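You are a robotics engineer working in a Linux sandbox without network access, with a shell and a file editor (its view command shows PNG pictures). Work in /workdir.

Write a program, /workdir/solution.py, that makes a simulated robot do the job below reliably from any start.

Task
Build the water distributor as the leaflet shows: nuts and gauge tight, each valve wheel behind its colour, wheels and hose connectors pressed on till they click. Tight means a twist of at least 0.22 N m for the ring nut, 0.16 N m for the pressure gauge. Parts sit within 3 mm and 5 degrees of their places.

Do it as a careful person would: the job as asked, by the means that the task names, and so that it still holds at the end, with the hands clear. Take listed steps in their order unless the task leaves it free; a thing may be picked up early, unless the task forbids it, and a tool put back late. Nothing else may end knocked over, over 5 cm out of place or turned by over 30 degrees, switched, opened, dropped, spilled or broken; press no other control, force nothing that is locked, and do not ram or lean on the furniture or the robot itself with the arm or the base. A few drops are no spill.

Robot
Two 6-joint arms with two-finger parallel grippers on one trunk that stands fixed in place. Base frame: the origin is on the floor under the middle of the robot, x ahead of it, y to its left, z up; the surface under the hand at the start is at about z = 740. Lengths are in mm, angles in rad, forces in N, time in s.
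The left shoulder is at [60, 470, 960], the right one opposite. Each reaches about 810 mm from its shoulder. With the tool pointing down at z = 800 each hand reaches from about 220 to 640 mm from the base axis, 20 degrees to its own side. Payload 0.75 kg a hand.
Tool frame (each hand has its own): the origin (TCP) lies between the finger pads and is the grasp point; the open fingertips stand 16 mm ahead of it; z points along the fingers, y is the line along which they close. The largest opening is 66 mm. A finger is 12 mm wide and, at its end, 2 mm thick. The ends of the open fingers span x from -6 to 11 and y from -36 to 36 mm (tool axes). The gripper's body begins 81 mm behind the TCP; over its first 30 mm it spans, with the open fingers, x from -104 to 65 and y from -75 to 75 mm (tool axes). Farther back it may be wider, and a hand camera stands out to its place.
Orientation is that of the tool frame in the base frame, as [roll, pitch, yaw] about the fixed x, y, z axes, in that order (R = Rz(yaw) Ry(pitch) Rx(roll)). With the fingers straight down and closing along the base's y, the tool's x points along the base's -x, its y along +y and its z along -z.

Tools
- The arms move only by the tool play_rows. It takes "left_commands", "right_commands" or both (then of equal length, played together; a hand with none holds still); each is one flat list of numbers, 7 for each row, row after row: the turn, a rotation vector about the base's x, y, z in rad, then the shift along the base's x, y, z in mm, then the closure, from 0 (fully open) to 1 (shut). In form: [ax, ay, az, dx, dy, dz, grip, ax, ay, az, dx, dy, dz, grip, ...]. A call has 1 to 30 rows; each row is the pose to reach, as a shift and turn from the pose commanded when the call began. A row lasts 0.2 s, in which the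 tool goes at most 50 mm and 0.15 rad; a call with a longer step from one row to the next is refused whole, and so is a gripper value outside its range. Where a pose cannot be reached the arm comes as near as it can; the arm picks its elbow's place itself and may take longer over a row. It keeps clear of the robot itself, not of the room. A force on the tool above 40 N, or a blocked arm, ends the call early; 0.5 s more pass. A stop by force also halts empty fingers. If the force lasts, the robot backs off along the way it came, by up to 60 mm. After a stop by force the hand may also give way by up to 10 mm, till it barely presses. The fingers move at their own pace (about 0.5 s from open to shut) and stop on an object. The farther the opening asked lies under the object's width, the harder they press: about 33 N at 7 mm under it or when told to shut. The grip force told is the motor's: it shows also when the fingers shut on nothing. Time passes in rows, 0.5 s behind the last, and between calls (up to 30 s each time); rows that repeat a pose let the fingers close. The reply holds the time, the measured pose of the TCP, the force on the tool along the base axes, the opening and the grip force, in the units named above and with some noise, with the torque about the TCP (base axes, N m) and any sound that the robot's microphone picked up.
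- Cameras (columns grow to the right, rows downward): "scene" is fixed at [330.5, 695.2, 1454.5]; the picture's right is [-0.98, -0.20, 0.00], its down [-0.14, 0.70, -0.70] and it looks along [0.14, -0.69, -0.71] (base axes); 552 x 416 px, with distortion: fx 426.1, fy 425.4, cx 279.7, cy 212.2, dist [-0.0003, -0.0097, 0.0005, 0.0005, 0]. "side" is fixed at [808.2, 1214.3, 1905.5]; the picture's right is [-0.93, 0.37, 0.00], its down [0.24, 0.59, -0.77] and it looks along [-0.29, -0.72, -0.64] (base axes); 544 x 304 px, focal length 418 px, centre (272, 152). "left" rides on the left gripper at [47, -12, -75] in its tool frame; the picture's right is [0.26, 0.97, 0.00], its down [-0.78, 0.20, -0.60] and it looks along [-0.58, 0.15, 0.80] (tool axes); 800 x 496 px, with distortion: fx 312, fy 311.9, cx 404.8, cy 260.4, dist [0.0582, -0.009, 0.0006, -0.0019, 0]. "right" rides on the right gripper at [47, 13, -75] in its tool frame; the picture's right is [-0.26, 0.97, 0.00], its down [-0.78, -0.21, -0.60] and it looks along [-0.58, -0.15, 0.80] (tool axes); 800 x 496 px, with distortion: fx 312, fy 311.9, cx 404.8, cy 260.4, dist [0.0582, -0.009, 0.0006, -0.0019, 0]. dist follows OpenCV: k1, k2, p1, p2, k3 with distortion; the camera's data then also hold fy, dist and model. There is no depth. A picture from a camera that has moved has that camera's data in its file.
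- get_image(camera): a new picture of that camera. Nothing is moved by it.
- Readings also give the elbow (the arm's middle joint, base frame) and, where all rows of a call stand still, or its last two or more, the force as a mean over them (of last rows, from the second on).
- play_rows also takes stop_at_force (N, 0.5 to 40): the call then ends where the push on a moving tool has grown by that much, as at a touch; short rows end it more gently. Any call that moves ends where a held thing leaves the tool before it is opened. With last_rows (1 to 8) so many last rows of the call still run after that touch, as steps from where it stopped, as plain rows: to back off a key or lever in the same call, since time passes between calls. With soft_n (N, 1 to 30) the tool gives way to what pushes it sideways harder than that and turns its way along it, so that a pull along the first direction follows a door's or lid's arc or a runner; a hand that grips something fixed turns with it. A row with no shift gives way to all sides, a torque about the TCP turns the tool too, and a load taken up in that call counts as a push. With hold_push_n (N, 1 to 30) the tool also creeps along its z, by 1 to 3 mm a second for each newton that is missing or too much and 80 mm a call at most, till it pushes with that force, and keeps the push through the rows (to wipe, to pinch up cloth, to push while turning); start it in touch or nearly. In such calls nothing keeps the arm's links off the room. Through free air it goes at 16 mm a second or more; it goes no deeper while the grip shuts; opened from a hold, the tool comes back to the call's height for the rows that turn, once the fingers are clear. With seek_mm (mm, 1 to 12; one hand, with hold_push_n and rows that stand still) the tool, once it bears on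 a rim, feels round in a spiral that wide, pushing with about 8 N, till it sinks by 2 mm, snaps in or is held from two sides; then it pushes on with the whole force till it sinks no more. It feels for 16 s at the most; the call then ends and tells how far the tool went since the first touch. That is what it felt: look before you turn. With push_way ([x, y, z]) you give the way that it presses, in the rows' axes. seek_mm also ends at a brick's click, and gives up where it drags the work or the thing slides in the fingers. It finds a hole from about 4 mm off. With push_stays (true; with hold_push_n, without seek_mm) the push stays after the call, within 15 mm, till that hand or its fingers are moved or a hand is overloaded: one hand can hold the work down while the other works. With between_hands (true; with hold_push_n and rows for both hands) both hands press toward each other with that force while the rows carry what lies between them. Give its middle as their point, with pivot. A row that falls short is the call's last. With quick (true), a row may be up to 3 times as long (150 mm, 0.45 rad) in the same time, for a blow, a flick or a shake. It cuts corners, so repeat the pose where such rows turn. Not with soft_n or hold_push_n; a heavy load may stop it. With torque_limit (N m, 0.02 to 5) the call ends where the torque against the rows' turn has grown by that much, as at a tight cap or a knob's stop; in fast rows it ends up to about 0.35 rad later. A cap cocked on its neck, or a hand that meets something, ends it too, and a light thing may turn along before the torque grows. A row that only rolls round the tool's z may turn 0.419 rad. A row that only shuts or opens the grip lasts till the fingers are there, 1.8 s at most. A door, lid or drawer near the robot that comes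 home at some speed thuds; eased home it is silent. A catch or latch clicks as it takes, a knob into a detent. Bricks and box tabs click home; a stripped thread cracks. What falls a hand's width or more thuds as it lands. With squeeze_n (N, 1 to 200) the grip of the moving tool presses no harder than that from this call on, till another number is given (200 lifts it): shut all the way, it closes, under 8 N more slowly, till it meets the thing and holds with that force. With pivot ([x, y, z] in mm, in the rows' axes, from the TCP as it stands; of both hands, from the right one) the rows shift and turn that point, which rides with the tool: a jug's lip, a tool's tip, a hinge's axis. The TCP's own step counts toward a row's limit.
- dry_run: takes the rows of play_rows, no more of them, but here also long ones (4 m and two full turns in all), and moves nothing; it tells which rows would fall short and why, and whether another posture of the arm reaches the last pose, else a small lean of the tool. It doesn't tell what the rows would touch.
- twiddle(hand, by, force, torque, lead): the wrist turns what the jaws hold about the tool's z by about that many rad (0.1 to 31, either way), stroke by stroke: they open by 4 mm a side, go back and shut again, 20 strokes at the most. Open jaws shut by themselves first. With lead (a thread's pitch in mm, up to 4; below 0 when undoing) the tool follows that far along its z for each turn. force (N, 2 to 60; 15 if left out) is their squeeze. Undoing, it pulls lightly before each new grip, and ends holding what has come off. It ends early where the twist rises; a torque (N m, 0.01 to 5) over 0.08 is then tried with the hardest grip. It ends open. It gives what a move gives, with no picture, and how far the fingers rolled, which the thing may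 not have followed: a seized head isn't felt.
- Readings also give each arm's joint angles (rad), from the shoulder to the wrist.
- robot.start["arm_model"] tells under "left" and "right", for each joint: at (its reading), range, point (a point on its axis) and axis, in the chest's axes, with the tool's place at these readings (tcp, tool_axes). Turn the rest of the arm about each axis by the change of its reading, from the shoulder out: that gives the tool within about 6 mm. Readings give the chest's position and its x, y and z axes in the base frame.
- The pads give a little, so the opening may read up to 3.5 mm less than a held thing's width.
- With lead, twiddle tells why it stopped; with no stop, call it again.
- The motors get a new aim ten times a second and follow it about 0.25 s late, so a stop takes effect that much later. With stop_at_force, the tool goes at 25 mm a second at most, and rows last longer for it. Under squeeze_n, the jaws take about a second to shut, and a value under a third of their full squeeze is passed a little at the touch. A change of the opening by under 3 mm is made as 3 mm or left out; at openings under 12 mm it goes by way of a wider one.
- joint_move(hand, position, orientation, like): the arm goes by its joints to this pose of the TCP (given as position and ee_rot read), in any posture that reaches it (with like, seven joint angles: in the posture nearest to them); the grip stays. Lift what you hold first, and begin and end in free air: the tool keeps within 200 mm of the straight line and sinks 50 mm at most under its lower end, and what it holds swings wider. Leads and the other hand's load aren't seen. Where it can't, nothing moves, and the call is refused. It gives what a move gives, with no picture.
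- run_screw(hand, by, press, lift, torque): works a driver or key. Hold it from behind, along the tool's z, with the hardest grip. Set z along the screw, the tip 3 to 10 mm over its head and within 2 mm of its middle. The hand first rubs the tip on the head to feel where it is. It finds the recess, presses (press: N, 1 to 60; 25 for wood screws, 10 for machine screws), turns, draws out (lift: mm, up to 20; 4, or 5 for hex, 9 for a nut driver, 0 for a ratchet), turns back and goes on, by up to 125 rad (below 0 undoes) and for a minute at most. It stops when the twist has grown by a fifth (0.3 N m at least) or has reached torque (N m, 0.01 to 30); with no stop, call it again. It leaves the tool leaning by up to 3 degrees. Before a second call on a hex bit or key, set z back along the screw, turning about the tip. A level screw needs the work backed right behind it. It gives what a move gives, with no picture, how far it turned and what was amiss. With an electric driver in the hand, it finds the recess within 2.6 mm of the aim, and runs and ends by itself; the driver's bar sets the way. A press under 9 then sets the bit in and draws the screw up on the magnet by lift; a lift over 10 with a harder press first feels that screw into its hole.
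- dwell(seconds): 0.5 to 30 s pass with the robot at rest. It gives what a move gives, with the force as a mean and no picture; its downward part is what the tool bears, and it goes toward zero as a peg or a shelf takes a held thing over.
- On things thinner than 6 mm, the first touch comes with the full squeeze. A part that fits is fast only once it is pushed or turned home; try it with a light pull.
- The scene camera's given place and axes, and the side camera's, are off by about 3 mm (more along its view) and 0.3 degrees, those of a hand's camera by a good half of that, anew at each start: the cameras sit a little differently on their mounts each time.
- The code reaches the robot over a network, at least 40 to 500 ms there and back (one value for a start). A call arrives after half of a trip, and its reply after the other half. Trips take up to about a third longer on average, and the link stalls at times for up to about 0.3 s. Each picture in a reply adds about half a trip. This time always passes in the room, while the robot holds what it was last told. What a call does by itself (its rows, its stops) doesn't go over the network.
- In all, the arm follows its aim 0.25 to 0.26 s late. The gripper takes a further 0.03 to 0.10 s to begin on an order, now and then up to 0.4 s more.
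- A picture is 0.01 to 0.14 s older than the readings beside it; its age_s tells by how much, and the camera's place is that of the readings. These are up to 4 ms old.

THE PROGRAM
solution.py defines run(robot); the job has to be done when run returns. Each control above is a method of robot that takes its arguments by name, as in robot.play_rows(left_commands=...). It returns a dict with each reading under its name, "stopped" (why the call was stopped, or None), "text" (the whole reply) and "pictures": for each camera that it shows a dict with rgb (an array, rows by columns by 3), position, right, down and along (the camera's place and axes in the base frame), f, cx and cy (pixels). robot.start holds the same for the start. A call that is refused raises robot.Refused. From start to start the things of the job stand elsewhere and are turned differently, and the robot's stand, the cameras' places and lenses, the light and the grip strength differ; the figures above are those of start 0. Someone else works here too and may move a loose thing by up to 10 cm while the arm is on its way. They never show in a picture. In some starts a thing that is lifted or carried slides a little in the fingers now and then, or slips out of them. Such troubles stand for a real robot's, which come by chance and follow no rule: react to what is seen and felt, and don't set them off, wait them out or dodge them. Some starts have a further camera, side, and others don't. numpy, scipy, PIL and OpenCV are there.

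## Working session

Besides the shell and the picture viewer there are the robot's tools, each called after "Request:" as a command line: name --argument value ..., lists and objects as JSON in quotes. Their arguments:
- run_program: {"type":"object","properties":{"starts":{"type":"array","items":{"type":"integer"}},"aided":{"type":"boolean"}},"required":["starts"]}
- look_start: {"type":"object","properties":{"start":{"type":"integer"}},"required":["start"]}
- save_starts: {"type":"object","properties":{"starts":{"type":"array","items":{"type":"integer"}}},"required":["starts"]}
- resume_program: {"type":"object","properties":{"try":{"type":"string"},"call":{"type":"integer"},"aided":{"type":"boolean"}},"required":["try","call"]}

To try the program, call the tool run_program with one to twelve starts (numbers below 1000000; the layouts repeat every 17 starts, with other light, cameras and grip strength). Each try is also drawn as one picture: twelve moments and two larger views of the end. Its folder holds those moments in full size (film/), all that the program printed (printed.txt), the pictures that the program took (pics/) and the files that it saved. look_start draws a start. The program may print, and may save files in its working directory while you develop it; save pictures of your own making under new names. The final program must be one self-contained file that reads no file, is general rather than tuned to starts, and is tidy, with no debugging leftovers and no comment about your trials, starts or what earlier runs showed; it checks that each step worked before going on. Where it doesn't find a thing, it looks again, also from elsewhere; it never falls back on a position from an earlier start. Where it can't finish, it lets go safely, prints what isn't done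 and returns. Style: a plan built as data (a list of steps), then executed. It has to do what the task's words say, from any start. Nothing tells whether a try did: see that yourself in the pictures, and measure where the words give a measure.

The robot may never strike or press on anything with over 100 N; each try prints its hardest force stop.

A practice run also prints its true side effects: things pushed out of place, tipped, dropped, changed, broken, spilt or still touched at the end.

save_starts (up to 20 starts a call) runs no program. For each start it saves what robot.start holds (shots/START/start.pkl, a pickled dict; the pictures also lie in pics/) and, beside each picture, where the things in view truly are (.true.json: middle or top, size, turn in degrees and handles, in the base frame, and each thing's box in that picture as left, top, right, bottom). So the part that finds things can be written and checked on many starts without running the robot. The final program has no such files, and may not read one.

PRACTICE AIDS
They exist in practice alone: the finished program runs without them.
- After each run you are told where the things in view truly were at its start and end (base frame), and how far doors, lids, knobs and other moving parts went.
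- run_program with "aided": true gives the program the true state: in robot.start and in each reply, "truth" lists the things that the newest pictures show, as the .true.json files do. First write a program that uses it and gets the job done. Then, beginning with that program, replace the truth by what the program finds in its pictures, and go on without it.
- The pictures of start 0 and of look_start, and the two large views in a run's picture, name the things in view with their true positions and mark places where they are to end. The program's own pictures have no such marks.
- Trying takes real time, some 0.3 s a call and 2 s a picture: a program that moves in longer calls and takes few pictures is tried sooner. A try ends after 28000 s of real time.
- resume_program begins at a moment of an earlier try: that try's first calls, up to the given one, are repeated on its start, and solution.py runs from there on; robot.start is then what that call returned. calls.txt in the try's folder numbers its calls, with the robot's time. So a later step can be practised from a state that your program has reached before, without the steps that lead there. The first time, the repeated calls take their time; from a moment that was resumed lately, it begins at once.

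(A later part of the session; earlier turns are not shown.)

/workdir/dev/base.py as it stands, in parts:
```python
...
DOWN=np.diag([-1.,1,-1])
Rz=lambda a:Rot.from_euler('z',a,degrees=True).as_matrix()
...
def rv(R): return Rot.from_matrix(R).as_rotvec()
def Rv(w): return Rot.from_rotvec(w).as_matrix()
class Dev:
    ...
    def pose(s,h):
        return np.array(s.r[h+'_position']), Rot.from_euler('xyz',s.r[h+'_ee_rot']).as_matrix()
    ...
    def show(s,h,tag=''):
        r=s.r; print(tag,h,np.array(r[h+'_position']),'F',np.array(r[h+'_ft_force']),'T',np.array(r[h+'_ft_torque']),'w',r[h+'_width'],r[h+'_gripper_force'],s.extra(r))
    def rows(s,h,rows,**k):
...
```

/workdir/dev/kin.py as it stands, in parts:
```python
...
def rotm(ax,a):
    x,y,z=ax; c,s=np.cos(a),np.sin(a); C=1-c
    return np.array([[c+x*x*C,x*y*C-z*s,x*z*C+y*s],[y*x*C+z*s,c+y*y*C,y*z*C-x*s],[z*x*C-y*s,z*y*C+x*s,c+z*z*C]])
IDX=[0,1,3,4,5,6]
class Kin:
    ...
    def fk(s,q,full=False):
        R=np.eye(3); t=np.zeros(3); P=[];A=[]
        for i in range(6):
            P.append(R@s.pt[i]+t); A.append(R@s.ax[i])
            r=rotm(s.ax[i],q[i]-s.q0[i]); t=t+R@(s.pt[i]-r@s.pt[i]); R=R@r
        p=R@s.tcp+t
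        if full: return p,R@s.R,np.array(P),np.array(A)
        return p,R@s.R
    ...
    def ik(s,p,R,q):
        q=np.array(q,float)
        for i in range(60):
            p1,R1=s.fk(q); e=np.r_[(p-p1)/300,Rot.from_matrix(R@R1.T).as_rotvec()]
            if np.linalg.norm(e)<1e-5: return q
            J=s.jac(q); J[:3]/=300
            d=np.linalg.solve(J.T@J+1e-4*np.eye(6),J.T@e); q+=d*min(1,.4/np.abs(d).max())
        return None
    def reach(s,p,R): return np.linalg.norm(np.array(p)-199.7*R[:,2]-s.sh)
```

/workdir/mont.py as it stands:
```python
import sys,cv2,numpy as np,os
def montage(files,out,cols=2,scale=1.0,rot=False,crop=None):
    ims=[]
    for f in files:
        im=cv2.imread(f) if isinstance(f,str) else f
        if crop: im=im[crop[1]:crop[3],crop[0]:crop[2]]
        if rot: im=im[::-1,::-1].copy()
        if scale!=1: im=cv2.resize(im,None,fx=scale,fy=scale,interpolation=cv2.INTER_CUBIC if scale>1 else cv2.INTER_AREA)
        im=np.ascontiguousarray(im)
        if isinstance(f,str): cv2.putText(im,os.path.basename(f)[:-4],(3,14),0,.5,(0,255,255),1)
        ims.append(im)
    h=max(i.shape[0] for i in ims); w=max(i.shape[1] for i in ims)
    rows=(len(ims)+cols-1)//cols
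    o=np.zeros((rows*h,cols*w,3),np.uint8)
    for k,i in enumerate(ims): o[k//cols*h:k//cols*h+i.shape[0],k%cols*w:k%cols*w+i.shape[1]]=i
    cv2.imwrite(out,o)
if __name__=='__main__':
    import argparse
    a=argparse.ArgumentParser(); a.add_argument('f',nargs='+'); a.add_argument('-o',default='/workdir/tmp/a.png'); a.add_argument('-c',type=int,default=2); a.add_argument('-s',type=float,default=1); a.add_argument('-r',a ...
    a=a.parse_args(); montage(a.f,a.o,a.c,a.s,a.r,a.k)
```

View /workdir/tmp/a.png

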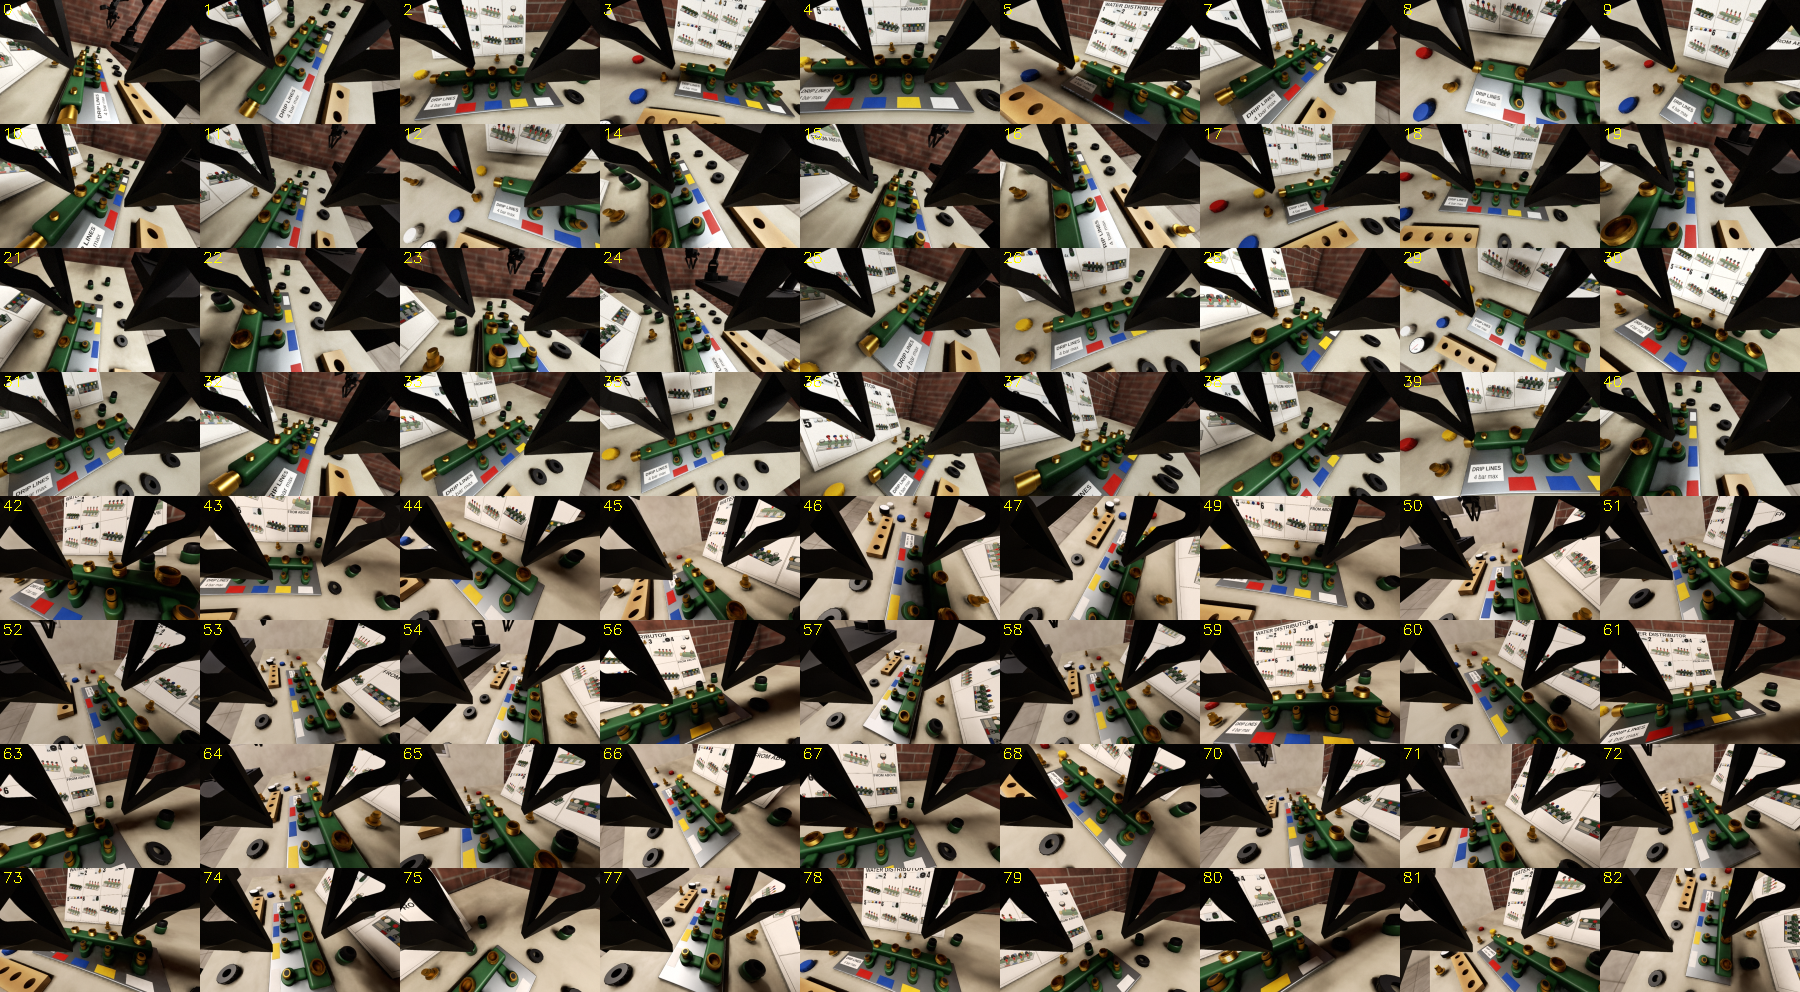

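```bash
cd /workdir; cat > dev/sfm.py <<'EOF'
import pickle,sys,numpy as np,cv2,scipy.sparse as sp,scipy.sparse.linalg as spl
from scipy.spatial.transform import Rotation as Rot
np.set_printoptions(precision=2,suppress=True,linewidth=200)
run=sys.argv[1]
L=[e for e in pickle.load(open(run+'/log.pkl','rb')) if e['cam'] in('left','right')]
masks={}
for h in('left','right'):
    g=np.array([cv2.cvtColor(e['pic']['rgb'],cv2.COLOR_RGB2GRAY) for e in L if e['cam']==h])
    m=np.percentile(g,85,axis=0)<60
    masks[h]=(~cv2.dilate(m.astype(np.uint8),np.ones((9,9))).astype(bool)).astype(np.uint8)
sift=cv2.SIFT_create(3000,contrastThreshold=0.015)
F=[];Rs=[];Cs=[]
for e in L:
    p=e['pic']; K=np.array([[p['f'],0,p['cx']],[0,p['fy'],p['cy']],[0,0,1]])
    g=cv2.cvtColor(p['rgb'],cv2.COLOR_RGB2GRAY); g=(255*(g/255.)**.7).astype(np.uint8)
    k,d=sift.detectAndCompute(g,masks[e['cam']])
    uv=np.array([x.pt for x in k])-0.25+0.5*float(sys.argv[2]); n=cv2.undistortPoints(uv[:,None],K,np.array(p['dist']))[:,0]
    d=np.sqrt(d/d.sum(1,keepdims=True)); F.append((n,d.astype(np.float32)))
    Rs.append(Rot.from_matrix(np.array([p['right'],p['down'],p['along']]).T).as_matrix()); Cs.append(np.array(p['position']))
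Rs=np.array(Rs);Cs=np.array(Cs);R0=Rs.copy();C0=Cs.copy();N=len(L)
pairs={}
for i in range(N):
    for j in range(i):
        if Rs[i][:,2]@Rs[j][:,2]<0.6: continue
        S=F[i][1]@F[j][1].T; b=S.argmax(1); s1=S.max(1); mut=S.argmax(0)[b]==np.arange(len(b)); S[np.arange(len(b)),b]=0; s2=S.max(1)
        ok=mut&(np.sqrt(np.maximum(2-2*s1,0))<.8*np.sqrt(2-2*s2))
        a=np.where(ok)[0]
        if len(a)>=12: pairs[i,j]=(a,b[a])
def epi(i,j,a,b):
    ra=np.c_[F[i][0][a],np.ones(len(a))]@Rs[i].T; rb=np.c_[F[j][0][b],np.ones(len(a))]@Rs[j].T
    ra/=np.linalg.norm(ra,axis=1)[:,None]; rb/=np.linalg.norm(rb,axis=1)[:,None]
    t=Cs[j]-Cs[i]; n=np.cross(t,ra); n/=np.linalg.norm(n,axis=1)[:,None]
    return np.abs((n*rb).sum(1))
def tracks(thr,ransac):
    par={}
    def f(x):
        while par.setdefault(x,x)!=x: par[x]=par[par[x]]; x=par[x]
        return x
    for (i,j),(a,b) in pairs.items():
        ok=epi(i,j,a,b)<thr; a,b=a[ok],b[ok]
        if len(a)<10: continue
        if ransac:
            E,m=cv2.findEssentialMat(F[i][0][a],F[j][0][b],np.eye(3),cv2.RANSAC,.999,1/312)
            if m is None or m.sum()<15: continue
            a,b=a[m[:,0]>0],b[m[:,0]>0]
        for x,y in zip(a,b): par[f((i,x))]=f((j,y))
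    T={}
    for x in list(par): T.setdefault(f(x),[]).append(x)
    return [t for t in T.values() if len(t)>=3 and len({x[0] for x in t})==len(t)]
def tri(t):
    A=np.zeros((3,3));b=np.zeros(3)
    for i,k in t:
        r=Rs[i]@np.r_[F[i][0][k],1]; r/=np.linalg.norm(r); M=np.eye(3)-np.outer(r,r); A+=M;b+=M@Cs[i]
    if np.linalg.eigvalsh(A)[0]<0.01: return None
    X=np.linalg.solve(A,b)
    if min((X-Cs[i])@Rs[i][:,2] for i,k in t)<40: return None
    return X
def skew(v):
    z=np.zeros(len(v)); return np.stack([np.stack([z,-v[:,2],v[:,1]],1),np.stack([v[:,2],z,-v[:,0]],1),np.stack([-v[:,1],v[:,0],z],1)],1)
def ba(T,scales):
    global Rs,Cs
    X=[tri(t) for t in T]; T=[t for t,x in zip(T,X) if x is not None]; X=np.array([x for x in X if x is not None])
    ci=np.array([i for t in T for i,k in t]); pi=np.array([n for n,t in enumerate(T) for x in t]); uv=np.array([F[i][0][k] for t in T for i,k in t]); M=len(ci)
    for sc in scales:
        d=X[pi]-Cs[ci]; pc=np.einsum('nji,nj->ni',Rs[ci],d); z=np.maximum(pc[:,2],20); r=(pc[:,:2]/z[:,None]-uv)*312
        e=np.linalg.norm(r,axis=1); w=1/np.sqrt(1+(e/sc)**2)/max(sc,.5)*(pc[:,2]>20)
        Jp=np.zeros((M,2,3)); Jp[:,0,0]=Jp[:,1,1]=1/z; Jp[:,:,2]=-pc[:,:2]/z[:,None]**2; Jp*=312*w[:,None,None]
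        JX=Jp@Rs[ci].transpose(0,2,1); J=np.concatenate([JX@skew(d),-JX,JX],2)
        cols=np.concatenate([ci[:,None]*6+np.arange(6),N*6+pi[:,None]*3+np.arange(3)],1)
        A=sp.csr_matrix((J.ravel(),(np.repeat(np.arange(2*M),9),np.repeat(cols,2,0).ravel())),shape=(2*M,6*N+3*len(X)))
        pw=np.r_[np.tile([1/.06**2]*3+[1/8.**2]*3,N),np.full(3*len(X),1e-4)]
        pr=np.r_[np.c_[Rot.from_matrix(Rs@R0.transpose(0,2,1)).as_rotvec(),Cs-C0].ravel(),np.zeros(3*len(X))]
        H=(A.T@A+sp.diags(pw)).tocsr(); g=A.T@(r*w[:,None]).ravel()+pw*pr
        n=6*N; V=H[n:,n:].tobsr((3,3)); Vi=sp.bsr_matrix((np.linalg.inv(V.data),V.indices,V.indptr)).tocsr(); W=H[:n,n:]
        S=(H[:n,:n]-W@Vi@W.T).toarray(); dc=-np.linalg.solve(S,g[:n]-W@(Vi@g[n:])); dx=-Vi@(g[n:]+W.T@dc)
        dc=dc.reshape(N,6); Rs=Rot.from_rotvec(dc[:,:3]).as_matrix()@Rs; Cs=Cs+dc[:,3:]; X=X+dx.reshape(-1,3)
    cnt=np.bincount(ci[e<1.5],minlength=N)
    print(len(T),M,'median',np.median(e),'inl',(e<1.5).mean(),'min cnt',np.sort(cnt)[:8]); return X,cnt
ba(tracks(.12,True),[20]*4+[10]*3+[5]*3+[2]*4+[1]*5)
ba(tracks(.02,True),[3]*3+[1]*6)
X,cnt=ba(tracks(.005,False),[1]*4+[.6]*8)
pickle.dump(dict(R=Rs,C=Cs,R0=R0,C0=C0,X=X,cnt=cnt),open(run+'/sfm.pkl','wb'))
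for i in range(0,N,4): print(i,L[i]['cam'],cnt[i],Cs[i]-C0[i],np.degrees(Rot.from_matrix(Rs[i]@R0[i].T).as_rotvec()))
EOF
time python3 dev/sfm.py runs/004_start5 0; python3 dev/sfm.py runs/004_start14 0 | head -3
```

```text
2760 16301 median 0.357235174896306 inl 0.8538739954604012 min cnt [29 37 41 46 59 61 63 70]
2874 17299 median 0.3478448702673411 inl 0.8812648129949708 min cnt [32 39 41 56 56 58 65 85]
3133 18665 median 0.3146981996166493 inl 0.8747923921778731 min cnt [34 34 42 65 65 71 73 92]
0 left 186 [ 3.98 -3.96  3.36] [-3.    1.34  0.77]
4 left 256 [5.07 3.91 0.07] [0.5  3.31 1.06]
8 left 349 [ 3.46  1.76 -0.01] [-0.06  3.21  1.5 ]
12 left 65 [ 3.29  1.95 -1.43] [-0.59  2.84  0.93]
16 left 286 [4.01 1.76 1.53] [-0.15  3.37  0.31]
20 left 92 [3.8  0.21 2.9 ] [-2.2   2.16 -0.21]
24 left 275 [5.09 0.08 0.36] [-0.64  2.48  1.41]
28 left 279 [ 5.14 -3.48  2.23] [-2.13  1.72  1.23]
32 left 284 [ 6.12 -3.17  2.22] [-1.88  1.76  1.35]
36 right 335 [-4.37 -0.28 -0.81] [-0.23 -2.69  2.35]
40 right 109 [-3.69  1.11  0.39] [ 0.31 -2.32  1.96]
44 right 183 [-3.46 -0.09 -1.66] [-0.35 -2.75  1.96]
48 right 303 [-5.16 -0.48 -0.03] [-0.3  -2.09  2.51]
52 right 264 [-2.65 -0.55 -1.49] [ 0.14 -2.62  2.09]
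56 right 268 [-3.21  0.16 -0.78] [-0.24 -2.81  2.06]
60 right 182 [-3.54  0.2  -1.93] [-0.4  -2.67  1.94]
64 right 162 [-3.03  0.24 -1.08] [-0.01 -2.33  1.83]
68 right 325 [-5.49 -1.93 -0.47] [-0.43 -2.23  2.  ]
2601 14849 median 0.3425867289818093 inl 0.8438278671964442 min cnt [37 51 51 56 61 62 69 72]
2720 15632 median 0.322573649944804 inl 0.8830603889457523 min cnt [32 50 54 64 65 71 83 87]
2906 16931 median 0.2905070844288786 inl 0.8843541432874609 min cnt [31 68 69 75 75 76 94 97]
real	0m45.801s
user	0m54.166s
sys	0m2.133s
```

```bash
cd /workdir; cat > dev/fitkin.py <<'EOF'
import pickle,sys,numpy as np
sys.path.insert(0,'dev'); from kin import *
from scipy.optimize import least_squares
np.set_printoptions(precision=2,suppress=True,linewidth=200)
for run in sys.argv[1:]:
    L=[e for e in pickle.load(open(run+'/log.pkl','rb')) if e['cam'] in('left','right')]
    S=pickle.load(open(run+'/sfm.pkl','rb')); st=pickle.load(open(run+'/start.pkl','rb'))
    K={h:Kin(st['arm_model'][h]) for h in('left','right')}
    D=[];prev=None
    for i,e in enumerate(L):
        h=e['cam']; q=np.array(e['read'][h+'_joint angles'])[IDX]; p,R,P,A=K[h].fk(q,True)
        pr=np.array(e['read'][h+'_position']); Rr=Rot.from_euler('xyz',e['read'][h+'_ee_rot']).as_matrix()
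        if i%36==0: print('fk check',p-pr,np.degrees(Rot.from_matrix(R@Rr.T).as_rotvec()),'mount',Rr.T@(S['C0'][i]-pr)); prev=q
        coms=[(P[2]+P[1])/2,(P[2]+P[4])/2,P[4]+R[:,2]*80+R[:,0]*-10]; ms=[.8,.8,.8]; first=[1,2,5]
        tau=np.array([sum(m*np.cross(c-P[j],[0,0,-9.81e-3])@A[j] for c,m,f in zip(coms,ms,first) if j<=f) for j in range(6)])
        D.append(dict(h=h,P=P,A=A,tau=tau,dirn=np.sign(q-prev),R=Rr,q=q)); prev=q
    def resid(x,use):
        out=[]
        G=Rot.from_rotvec(x[:3]).as_matrix()
        for i,d in enumerate(D):
            y=x[7:].reshape(2,-1)[int(d['h']=='right')]
            dq=y[:6]+use[0]*y[12:18]*d['tau']+use[1]*y[18:24]*d['dirn']+use[2]*y[24:30]*np.tanh(d['tau']/.03)
            C=S['C0'][i]+d['R']@y[9:12]*100; R=Rot.from_rotvec(d['R']@y[6:9]).as_matrix()@S['R0'][i]
            for j in range(5,-1,-1):
                r=rotm(d['A'][j],dq[j]); C=d['P'][j]+r@(C-d['P'][j]); R=r@R
            Ct=G@(S['C'][i]-[440,0,800])*(1+x[6])+[440,0,800]+x[3:6]*100
            out.append(np.r_[Ct-C,np.degrees(Rot.from_matrix(G@S['R'][i]@R.T).as_rotvec())*4])
        pri=np.tile([.05]*6+[.004]*3+[.02]*3+[.02]*6+[.02]*12,2)
        return np.r_[np.ravel(out),x[7:]/pri*.5]
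    for use in [(0,0,0),(1,0,0),(1,1,0),(1,1,1)]:
        r=least_squares(resid,np.zeros(67),args=(use,),loss='soft_l1',max_nfev=15); o=r.fun[:6*len(D)].reshape(-1,6)
        print(use,'rms mm',o[:,:3].std(0),'deg',o[:,3:].std(0)/4,'G',np.degrees(r.x[:3]),r.x[3:7]*100)
        if use in[(0,0,0),(1,1,1)]:
          for y in r.x[7:].reshape(2,-1): print('   off',np.degrees(y[:6]),'mount',np.degrees(y[6:9]),y[9:12]*100,'\n      comp',np.degrees(y[12:18]),'dir',np.degrees(y[18:24]),'gsign',np.degrees(y[24:30]))
    pickle.dump(r.x,open(run+'/gauge.pkl','wb'))
EOF
time python3 dev/fitkin.py runs/004_start5 runs/004_start14
```

```text
fk check [-0.32 -0.03 -0.01] [-0.01  0.1  -0.07] mount [ 46.53 -12.99 -76.19]
fk check [-0.2   0.69  0.31] [ 0.02 -0.07  0.13] mount [ 47.4   12.76 -76.44]
(0, 0, 0) rms mm [0.39 0.23 0.35] deg [0.06 0.08 0.04] G [-0.35  0.24  0.78] [0.73 4.58 0.37 0.64]
   off [-1.64 -0.08 -0.32  3.42  2.   -1.3 ] mount [-0.15  0.06 -0.15] [ 0.26 -0.18  1.61] 
      comp [-0. -0.  0.  0. -0. -0.] dir [ 0.  0.  0. -0. -0.  0.] gsign [ 0.  0. -0. -0.  0. -0.]
   off [ 1.   -0.2   0.13 -1.84 -0.84 -1.41] mount [ 0.08 -0.31  0.1 ] [-0.44 -0.55  0.33] 
      comp [0. 0. 0. 0. 0. 0.] dir [0. 0. 0. 0. 0. 0.] gsign [0. 0. 0. 0. 0. 0.]
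(1, 0, 0) rms mm [0.39 0.22 0.33] deg [0.05 0.08 0.04] G [-0.34  0.23  0.76] [0.43 4.46 1.24 0.65]
(1, 1, 0) rms mm [0.39 0.22 0.31] deg [0.05 0.08 0.04] G [-0.34  0.23  0.75] [0.42 4.25 1.11 0.62]
(1, 1, 1) rms mm [0.39 0.23 0.31] deg [0.06 0.07 0.05] G [-0.34  0.19  0.76] [0.47 4.3  1.05 0.63]
   off [-1.58 -0.18 -0.23  3.35  1.96 -1.19] mount [-0.11  0.15 -0.11] [ 0.42 -0.2   1.32] 
      comp [ 0.    0.02  0.03 -0.72  0.05 -0.  ] dir [-0.   -0.02 -0.01 -0.03 -0.02  0.01] gsign [ 0.   -0.14 -0.17  0.04 -0.02 -0.15]
   off [ 1.02 -0.29  0.15 -1.87 -0.84 -1.27] mount [ 0.1  -0.31  0.  ] [-0.41 -0.61  0.27] 
      comp [-0.    0.02 -0.    0.04 -0.02  0.  ] dir [ 0.    0.01 -0.    0.01 -0.    0.03] gsign [-0.   -0.21  0.11 -0.01 -0.01  0.01]
fk check [0.41 0.6  0.1 ] [-0.02 -0.03  0.1 ] mount [ 46.38 -12.92 -76.15]
fk check [ 0.34 -0.33  0.23] [ 0.02  0.   -0.06] mount [ 47.8   12.7  -76.45]
(0, 0, 0) rms mm [0.32 0.28 0.42] deg [0.08 0.07 0.04] G [ 0.41 -0.28 -0.93] [-1.14  4.59  3.99  0.5 ]
   off [ 0.35  0.35 -0.89 -2.32  2.4   0.3 ] mount [-0.  -0.1 -0. ] [ 1.82  0.05 -1.61] 
      comp [-0.  0.  0. -0. -0.  0.] dir [ 0. -0.  0. -0.  0.  0.] gsign [-0. -0.  0.  0. -0.  0.]
   off [ 0.69  0.01 -0.64 -0.42 -0.14  1.91] mount [0.04 0.15 1.18] [ 2.51  1.72 -3.69] 
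      comp [0. 0. 0. 0. 0. 0.] dir [0. 0. 0. 0. 0. 0.] gsign [0. 0. 0. 0. 0. 0.]
(1, 0, 0) rms mm [0.7  0.73 0.96] deg [0.09 0.08 0.1 ] G [ 0.12 -0.11 -0.79] [-0.47  1.15 -0.28 -0.42]
(1, 1, 0) rms mm [0.81 0.99 1.06] deg [0.12 0.11 0.17] G [-0.04 -0.08 -0.6 ] [-0.33  0.77 -0.49 -0.45]
(1, 1, 1) rms mm [0.34 0.3  0.45] deg [0.07 0.07 0.04] G [ 0.37 -0.28 -0.91] [-0.54  4.33  3.91  0.46]
   off [ 0.3   0.19 -0.42 -2.29  2.37  0.26] mount [-0.   -0.08 -0.  ] [ 1.66  0.04 -1.92] 
      comp [-0.    0.03 -0.1  -0.26 -0.11 -0.  ] dir [-0.01 -0.03  0.    0.01 -0.    0.01] gsign [ 0.    0.07 -0.24  0.02  0.01 -0.01]
   off [ 0.64  0.06 -0.55 -0.45 -0.1   4.03] mount [ 0.03  0.16 -1.01] [ 2.76 -0.4  -3.8 ] 
      comp [ 0.   -0.    0.05  0.01 -0.12  0.  ] dir [ 0.01 -0.01  0.02  0.    0.03 -0.01] gsign [ 0.    0.04 -0.32  0.01 -0.02  0.1 ]
real	1m1.720s
user	1m6.992s
sys	0m0.299s
```

```bash
cd /workdir
cat > dev/load.py <<'EOF'
import pickle,numpy as np,cv2
from scipy.spatial.transform import Rotation as Rot
np.set_printoptions(precision=2,suppress=True,linewidth=200)
def load(run):
    L=[e for e in pickle.load(open(run+'/log.pkl','rb')) if e['cam'] in('left','right')]
    S=pickle.load(open(run+'/sfm.pkl','rb')); x=pickle.load(open(run+'/gauge.pkl','rb')); G=Rot.from_rotvec(x[:3]).as_matrix()
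    for i,e in enumerate(L):
        e['R']=G@S['R'][i]; e['C']=G@(S['C'][i]-[440,0,800])*(1+x[6])+[440,0,800]+x[3:6]*100; e['cnt']=S['cnt'][i]
    return L
def proj(e,X):
    p=e['pic']; c=(X-e['C'])@e['R']; z=np.maximum(c[...,2],1); x=c[...,0]/z;y=c[...,1]/z; r=np.minimum(x*x+y*y,3); k=p['dist']; f=1+k[0]*r+k[1]*r*r
    return np.stack([(x*f+2*k[2]*x*y+k[3]*(r+2*x*x))*p['f']+p['cx'],(y*f+k[2]*(r+2*y*y)+2*k[3]*x*y)*p['fy']+p['cy']],-1)
def fmasks(L):
    M={}
    for h in('left','right'):
        g=np.array([cv2.cvtColor(e['pic']['rgb'],cv2.COLOR_RGB2GRAY) for e in L if e['cam']==h])
        M[h]=(~cv2.dilate((np.percentile(g,85,axis=0)<60).astype(np.uint8),np.ones((9,9))).astype(bool)).astype(np.uint8)
    return M
def sheet(L,M,X,sel=None):
    S=[]
    for e in L:
        if sel and not sel(e): continue
        uv=proj(e,X).astype(np.float32); im=cv2.remap(e['pic']['rgb'],uv,None,cv2.INTER_LINEAR).astype(np.float32)
        m=cv2.remap(M[e['cam']],uv,None,cv2.INTER_NEAREST)>0; im[~m]=np.nan; S.append(im)
    return np.nan_to_num(np.nanmedian(S,0)).astype(np.uint8)
EOF
python3 - <<'EOF' 2>&1 | grep -v -i warn
import sys; sys.path.insert(0,'dev')
from load import *
L=load('runs/004_start5'); M=fmasks(L)
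a=np.radians(-91); U=np.array([np.cos(a),np.sin(a),0]); V=np.array([-np.sin(a),np.cos(a),0]); c=np.array([444,48,740.])
s=4;out=[]
for z in (6,52,54):
    u,v=np.meshgrid(np.arange(-190,190,1/s),np.arange(70,-70,-1/s))
    im=sheet(L,M,c+u[...,None]*U+v[...,None]*V+[0,0,z],lambda e:e['C'][2]>940)[...,::-1].copy()
    im=(255*(im/255.)**.7).astype(np.uint8)
    for g in range(-180,190,20): cv2.line(im,((g+190)*s,0),((g+190)*s,8),(0,255,255)); cv2.putText(im,str(g),((g+190)*s-12,20),0,.4,(0,255,255))
    for g in range(-60,70,10): cv2.line(im,(0,(70-g)*s),(8,(70-g)*s),(0,255,255)); cv2.putText(im,str(g),(10,(70-g)*s+4),0,.4,(0,255,255))
    out.append(im)
cv2.imwrite('tmp/a.png',np.vstack([out[0],out[2]]))
EOF
```

```text
(no output)
```

View /workdir/tmp/a.png

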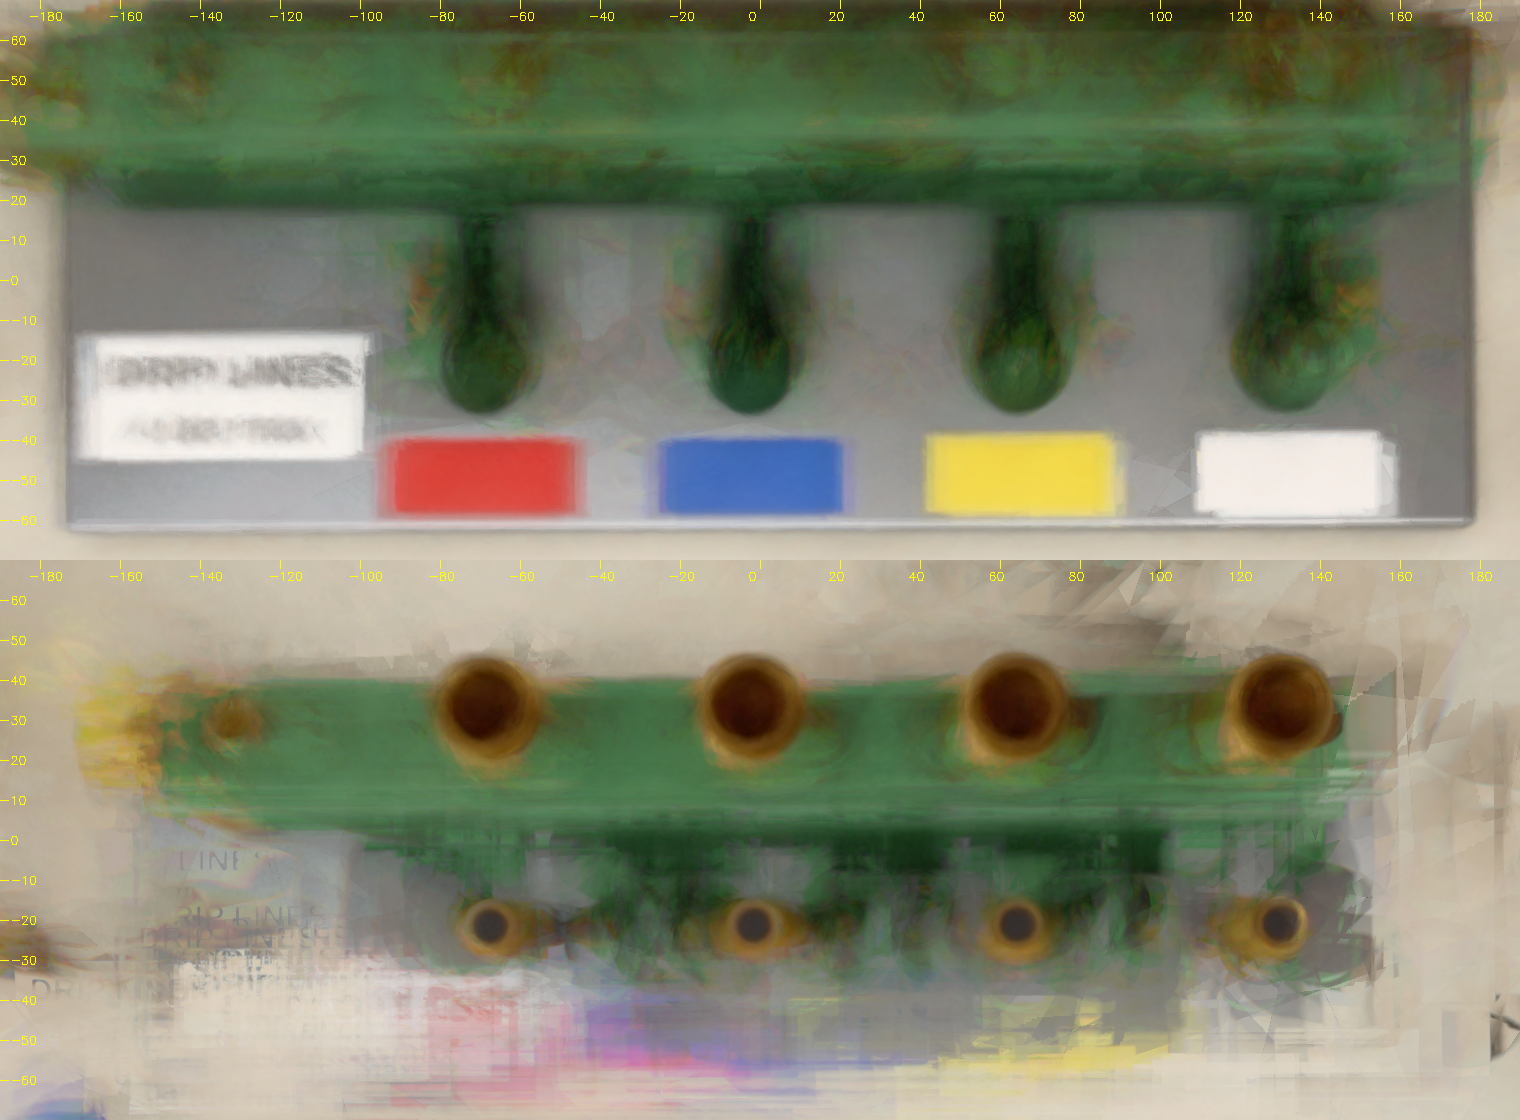

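```bash
cd /workdir; cat > solution.py <<'EOF'
import sys; sys.path.insert(0,'/workdir/dev')
from base import *
from kin import *
def run(robot):
    sys.stdout=open('out.txt','w')
    D=Dev(robot); h='left'; K=Kin(robot.start['arm_model'][h])
    cp,cR=D.pose(h); qc=K.q0.copy(); T=[]
    def q(): 
        return K.ik(*D.pose(h),np.array(D.r[h+'_joint angles'])[IDX])
    def cmd(poses,tag):
        nonlocal cp,cR,qc
        rows=[list(rv(R@cR.T))+list(p-cp)+[0] for p,R in poses]
        t=time.time(); D.rows(h,rows); cp,cR=poses[-1]; qc=K.ik(cp,cR,qc); rep(tag+' %.2f'%(time.time()-t))
    def rep(tag):
        p,R=D.pose(h); print('%-14s'%tag,'dp',p-cp,'dq',np.degrees(q()-qc),'F',D.r[h+'_ft_force'],D.r['clock'])
    def go(p,R,tag='go'):
        p=np.array(p,float); w=rv(R@cR.T); n=int(max(np.linalg.norm(p-cp)/30,np.linalg.norm(w)/.12))+1
        cmd([(cp+(p-cp)*i/n,Rv(w*i/n)@cR) for i in range(1,n+1)],tag)
    def dwell(s):
        t=time.time(); D.r=robot.dwell(seconds=s); rep('dwell%g %.2f'%(s,time.time()-t))
    def dither(amp,n,rep_=1):
        a=np.radians([.5,.8,.8,2,2.5,2])*amp
        cmd([K.fk(qc+a*(-1)**(i//rep_)*(1-(i//rep_)/n)) for i in range(n*rep_)]+[(cp,cR)],'dith%g,%d,%d'%(amp,n,rep_))
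    R0=Rz(-45)@DOWN
    for src in ([400,200,900],[450,100,830],[350,100,860]):
        go(src,R0); go([420,130,850],R0)
        dwell(.5);dwell(1);dwell(2);dwell(5);dwell(10)
    for src,a in (([400,200,900],(1,10,1)),([450,100,830],(1,10,1)),([400,200,900],(1,7,2)),([450,100,830],(1,7,2)),([400,200,900],(2,20,1)),([450,100,830],(2,20,1))):
        go(src,R0); go([420,130,850],R0); dither(*a); dwell(1)
    for j in range(6):
        print('joint',j)
        for sg in (1,-1):
            for k in range(5):
                e=np.zeros(6); e[j]=sg*np.radians([.15,.2,.25,.6,.6,.5][j]); cmd([K.fk(qc+e)],'step')
    sys.stdout.flush()
EOF
```

```text
(no output)
```

Request:
run_program --starts '[5]'

```text
start 5: the program crashed; ended at 83 s after 24 calls; force stops 0; side effects: none; picture: runs/005_start5/film.png
truly, at the start (base frame, mm): water distributor middle [444.0, 48.0, 767.0], turned -91.0 degrees; valve insert middle [429.0, 484.0, 761.0], turned 47.0 degrees; valve insert middle [567.0, 24.0, 761.0], turned 123.0 degrees; valve insert middle [265.0, 235.0, 761.0], turned 138.0 degrees; valve insert middle [427.0, 263.0, 761.0], turned 41.0 degrees; ring nut middle [313.0, 19.0, 747.0], turned 46.0 degrees; ring nut middle [296.0, -45.0, 747.0], turned -83.0 degrees; ring nut middle [399.0, -173.0, 747.0], turned -109.0 degrees; ring nut middle [305.0, -141.0, 747.0], turned -57.0 degrees; pressure gauge middle [298.0, 315.0, 755.0], turned -59.0 degrees; red valve wheel middle [500.0, 386.0, 749.0], turned -59.0 degrees; blue valve wheel middle [373.0, 304.0, 749.0], turned 6.0 degrees; yellow valve wheel middle [519.0, 287.0, 749.0], turned -117.0 degrees; white valve wheel middle [309.0, 389.0, 749.0], turned -74.0 degrees; hose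 connector middle [550.0, -69.0, 762.0], turned -85.0 degrees; hose connector middle [361.0, -295.0, 762.0], turned -74.0 degrees
truly, at the end (base frame, mm): water distributor middle [444.0, 48.0, 767.0], turned -91.0 degrees; valve insert middle [429.0, 484.0, 761.0], turned 47.0 degrees; valve insert middle [567.0, 24.0, 761.0], turned 123.0 degrees; valve insert middle [265.0, 235.0, 761.0], turned 138.0 degrees; valve insert middle [427.0, 263.0, 761.0], turned 41.0 degrees; ring nut middle [313.0, 19.0, 747.0], turned 46.0 degrees; ring nut middle [296.0, -45.0, 747.0], turned -83.0 degrees; ring nut middle [399.0, -173.0, 747.0], turned -109.0 degrees; ring nut middle [305.0, -141.0, 747.0], turned -57.0 degrees; pressure gauge middle [298.0, 315.0, 755.0], turned -59.0 degrees; red valve wheel middle [500.0, 386.0, 749.0], turned -59.0 degrees; blue valve wheel middle [373.0, 304.0, 749.0], turned 6.0 degrees; yellow valve wheel middle [519.0, 287.0, 749.0], turned -117.0 degrees; white valve wheel middle [309.0, 389.0, 749.0], turned -74.0 degrees; hose connector middle [550.0, -69.0, 762.0], turned -85.0 degrees; hose connector middle [361.0, -295.0, 762.0], turned -74.0 degrees
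Traceback (most recent call last):
  File "solution.py", line 29, in run
    go(src,R0); go([420,130,850],R0); dither(*a); dwell(1)
                                      ~~~~~~^^^^
  File "solution.py", line 23, in dither
    cmd([K.fk(qc+a*(-1)**(i//rep_)*(1-(i//rep_)/n)) for i in range(n*rep_)]+[(cp,cR)],'dith%g,%d,%d'%(amp,n,rep_))
    ~~~^^^^^^^^^^^^^^^^^^^^^^^^^^^^^^^^^^^^^^^^^^^^^^^^^^^^^^^^^^^^^^^^^^^^^^^^^^^^^^^^^^^^^^^^^^^^^^^^^^^^^^^^^^^
  File "solution.py", line 13, in cmd
    t=time.time(); D.rows(h,rows); cp,cR=poses[-1]; qc=K.ik(cp,cR,qc); rep(tag+' %.2f'%(time.time()-t))
                   ~~~~~~^^^^^^^^
  File "/workdir/dev/base.py", line 23, in rows
    s.r=s.robot.play_rows(**{h+'_commands':[float(x) for row in rows for x in row]},**k); return s.r
        ~~~~~~~~~~~~~~~~~^^^^^^^^^^^^^^^^^^^^^^^^^^^^^^^^^^^^^^^^^^^^^^^^^^^^^^^^^^^^^^^
Refused: row 2 steps farther than a row can; nothing moved
```

```bash
cd /workdir; cat $(ls -d runs/*/ | tail -1)out.txt | sed 's/  */ /g' | cut -c1-130
```

```text
go 1.21 dp [2.2 1.6 5.8] dq [-0.66 -0.68 -0.13 0.74 0.2 -0.34] F [0.6, -0.8, 1.8] 2.2
go 0.84 dp [-2. 5.2 0. ] dq [-0.57 -0.83 1.5 0.79 -0.53 -0.91] F [-4.9, 5.3, 1.0] 3.8
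dwell0.5 0.71 dp [-1.2 4.6 0.4] dq [-0.59 -0.76 1.28 0.79 -0.5 -0.93] F [-6.2, 5.7, 0.3] 5.2
dwell1 1.01 dp [-1.2 4.6 0.4] dq [-0.59 -0.76 1.28 0.79 -0.5 -0.93] F [-5.5, 4.6, 0.2] 7.2
dwell2 1.35 dp [-1.2 4.6 0.4] dq [-0.59 -0.76 1.28 0.79 -0.5 -0.93] F [-5.6, 5.0, 0.9] 10.2
dwell5 2.83 dp [-1.2 4.5 0.4] dq [-0.58 -0.74 1.26 0.79 -0.49 -0.92] F [-4.9, 5.9, 1.4] 16.1
dwell10 5.15 dp [-1.2 4.5 0.4] dq [-0.58 -0.74 1.26 0.79 -0.49 -0.92] F [-5.2, 4.6, -0.1] 27.1
go 0.94 dp [-1. 6.9 -1.1] dq [-0.73 -0.99 2.11 0.76 -0.97 -0.9 ] F [-5.5, 6.1, 0.4] 28.4
go 0.77 dp [-0.6 3.2 -9.1] dq [-0.5 0.81 0.44 0.76 -0.43 -0.6 ] F [6.1, -5.5, -2.0] 29.8
dwell0.5 0.61 dp [-1.1 4.1 -9.1] dq [-0.54 0.71 0.64 0.76 -0.4 -0.63] F [5.6, -5.9, -1.9] 31.2
dwell1 0.94 dp [-1.1 4.1 -9.1] dq [-0.54 0.71 0.64 0.76 -0.4 -0.63] F [6.9, -5.7, -1.9] 33.2
dwell2 1.47 dp [-1.1 4.1 -9.1] dq [-0.54 0.71 0.64 0.76 -0.4 -0.63] F [5.5, -5.3, -2.0] 36.2
dwell5 2.59 dp [-1.1 4.1 -9.1] dq [-0.54 0.71 0.64 0.76 -0.4 -0.63] F [6.6, -4.3, -1.0] 42.1
dwell10 5.29 dp [-1.1 4.1 -9.1] dq [-0.54 0.71 0.64 0.76 -0.4 -0.63] F [6.7, -5.7, -1.0] 53.1
go 0.97 dp [ 0.4 3.1 -8.1] dq [-0.52 0.77 0.38 0.64 -0.41 -0.93] F [5.4, -5.8, -2.4] 54.7
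go 0.91 dp [-3.7 3.4 0.2] dq [-0.19 -0.86 1.5 0.54 -0.52 -0.31] F [-6.5, 4.3, 0.4] 56.2
dwell0.5 0.73 dp [-3.6 3.1 0.2] dq [-0.17 -0.81 1.41 0.54 -0.48 -0.29] F [-5.9, 5.1, 0.0] 57.7
dwell1 0.91 dp [-3.6 3.1 0.2] dq [-0.17 -0.81 1.41 0.54 -0.48 -0.29] F [-4.8, 4.3, 0.3] 59.6
dwell2 1.56 dp [-3.6 3.1 0.2] dq [-0.17 -0.88 1.54 0.54 -0.65 -0.3 ] F [-5.7, 5.1, 0.4] 62.5
dwell5 2.64 dp [-3.5 3.1 0.2] dq [-0.18 -0.87 1.52 0.54 -0.64 -0.3 ] F [-5.1, 5.4, 0.6] 68.5
dwell10 5.36 dp [-3.5 3.1 0.2] dq [-0.18 -0.87 1.52 0.54 -0.64 -0.3 ] F [-6.3, 4.2, 0.6] 79.4
go 0.99 dp [-0.7 -2.1 -5.2] dq [-0.01 0.75 -0.1 0.69 -0.29 -0.36] F [5.0, -3.6, -0.4] 81.0
go 0.90 dp [-2. 4.7 -0.1] dq [-0.53 -0.76 1.39 0.79 -0.49 -0.87] F [-4.3, 4.4, -0.1] 82.6
```

```bash
cd /workdir; python3 - <<'EOF'
s=open('solution.py').read()
s=s.replace("""    for src in ([400,200,900],[450,100,830],[350,100,860]):
        go(src,R0); go([420,130,850],R0)
        dwell(.5);dwell(1);dwell(2);dwell(5);dwell(10)
""","")
s=s.replace("a=np.radians([.5,.8,.8,2,2.5,2])*amp","a=np.radians([.8,1.3,-1.3,1.5,1.5,1.5])*amp")
s=s.replace("(2,20,1)","(1,24,1)").replace("[420,130,850]","[400,170,850]").replace("[400,200,900]","[380,240,900]").replace("[450,100,830]","[430,140,830]")
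s=s.replace("; dwell(1)\n","\n")
s=s.replace("for k in range(5)","for k in range(7)").replace("[.15,.2,.25,.6,.6,.5]","[.2,.3,.3,.4,.4,.3]").replace("cmd([K.fk(qc+e)],'step')","cmd([K.fk(qc+e)]*2,'step'); T.append(np.degrees(q()-qc)[j])\n        print('ALL',j,np.array(T)); T.clear()")
open('solution.py','w').write(s)
EOF
```

```text
(no output)
```

Request:
run_program --starts '[5]' --aided true

```text
start 5: the program ran to its end; ended at 160 s after 102 calls; force stops 0; side effects: none; picture: runs/006_start5/film.png
truly, at the start (base frame, mm): water distributor middle [444.0, 48.0, 767.0], turned -91.0 degrees; valve insert middle [429.0, 484.0, 761.0], turned 47.0 degrees; valve insert middle [567.0, 24.0, 761.0], turned 123.0 degrees; valve insert middle [265.0, 235.0, 761.0], turned 138.0 degrees; valve insert middle [427.0, 263.0, 761.0], turned 41.0 degrees; ring nut middle [313.0, 19.0, 747.0], turned 46.0 degrees; ring nut middle [296.0, -45.0, 747.0], turned -83.0 degrees; ring nut middle [399.0, -173.0, 747.0], turned -109.0 degrees; ring nut middle [305.0, -141.0, 747.0], turned -57.0 degrees; pressure gauge middle [298.0, 315.0, 755.0], turned -59.0 degrees; red valve wheel middle [500.0, 386.0, 749.0], turned -59.0 degrees; blue valve wheel middle [373.0, 304.0, 749.0], turned 6.0 degrees; yellow valve wheel middle [519.0, 287.0, 749.0], turned -117.0 degrees; white valve wheel middle [309.0, 389.0, 749.0], turned -74.0 degrees; hose connector middle [550.0, -69.0, 762.0], turned -85.0 degrees; hose connector middle [361.0, -295.0, 762.0], turned -74.0 degrees
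truly, at the end (base frame, mm): water distributor middle [444.0, 48.0, 767.0], turned -91.0 degrees; valve insert middle [429.0, 484.0, 761.0], turned 47.0 degrees; valve insert middle [567.0, 24.0, 761.0], turned 123.0 degrees; valve insert middle [265.0, 235.0, 761.0], turned 138.0 degrees; valve insert middle [427.0, 263.0, 761.0], turned 41.0 degrees; ring nut middle [313.0, 19.0, 747.0], turned 46.0 degrees; ring nut middle [296.0, -45.0, 747.0], turned -83.0 degrees; ring nut middle [399.0, -173.0, 747.0], turned -109.0 degrees; ring nut middle [305.0, -141.0, 747.0], turned -57.0 degrees; pressure gauge middle [298.0, 315.0, 755.0], turned -59.0 degrees; red valve wheel middle [500.0, 386.0, 749.0], turned -59.0 degrees; blue valve wheel middle [373.0, 304.0, 749.0], turned 6.0 degrees; yellow valve wheel middle [519.0, 287.0, 749.0], turned -117.0 degrees; white valve wheel middle [309.0, 389.0, 749.0], turned -74.0 degrees; hose connector middle [550.0, -69.0, 762.0], turned -85.0 degrees; hose connector middle [361.0, -295.0, 762.0], turned -74.0 degrees
```

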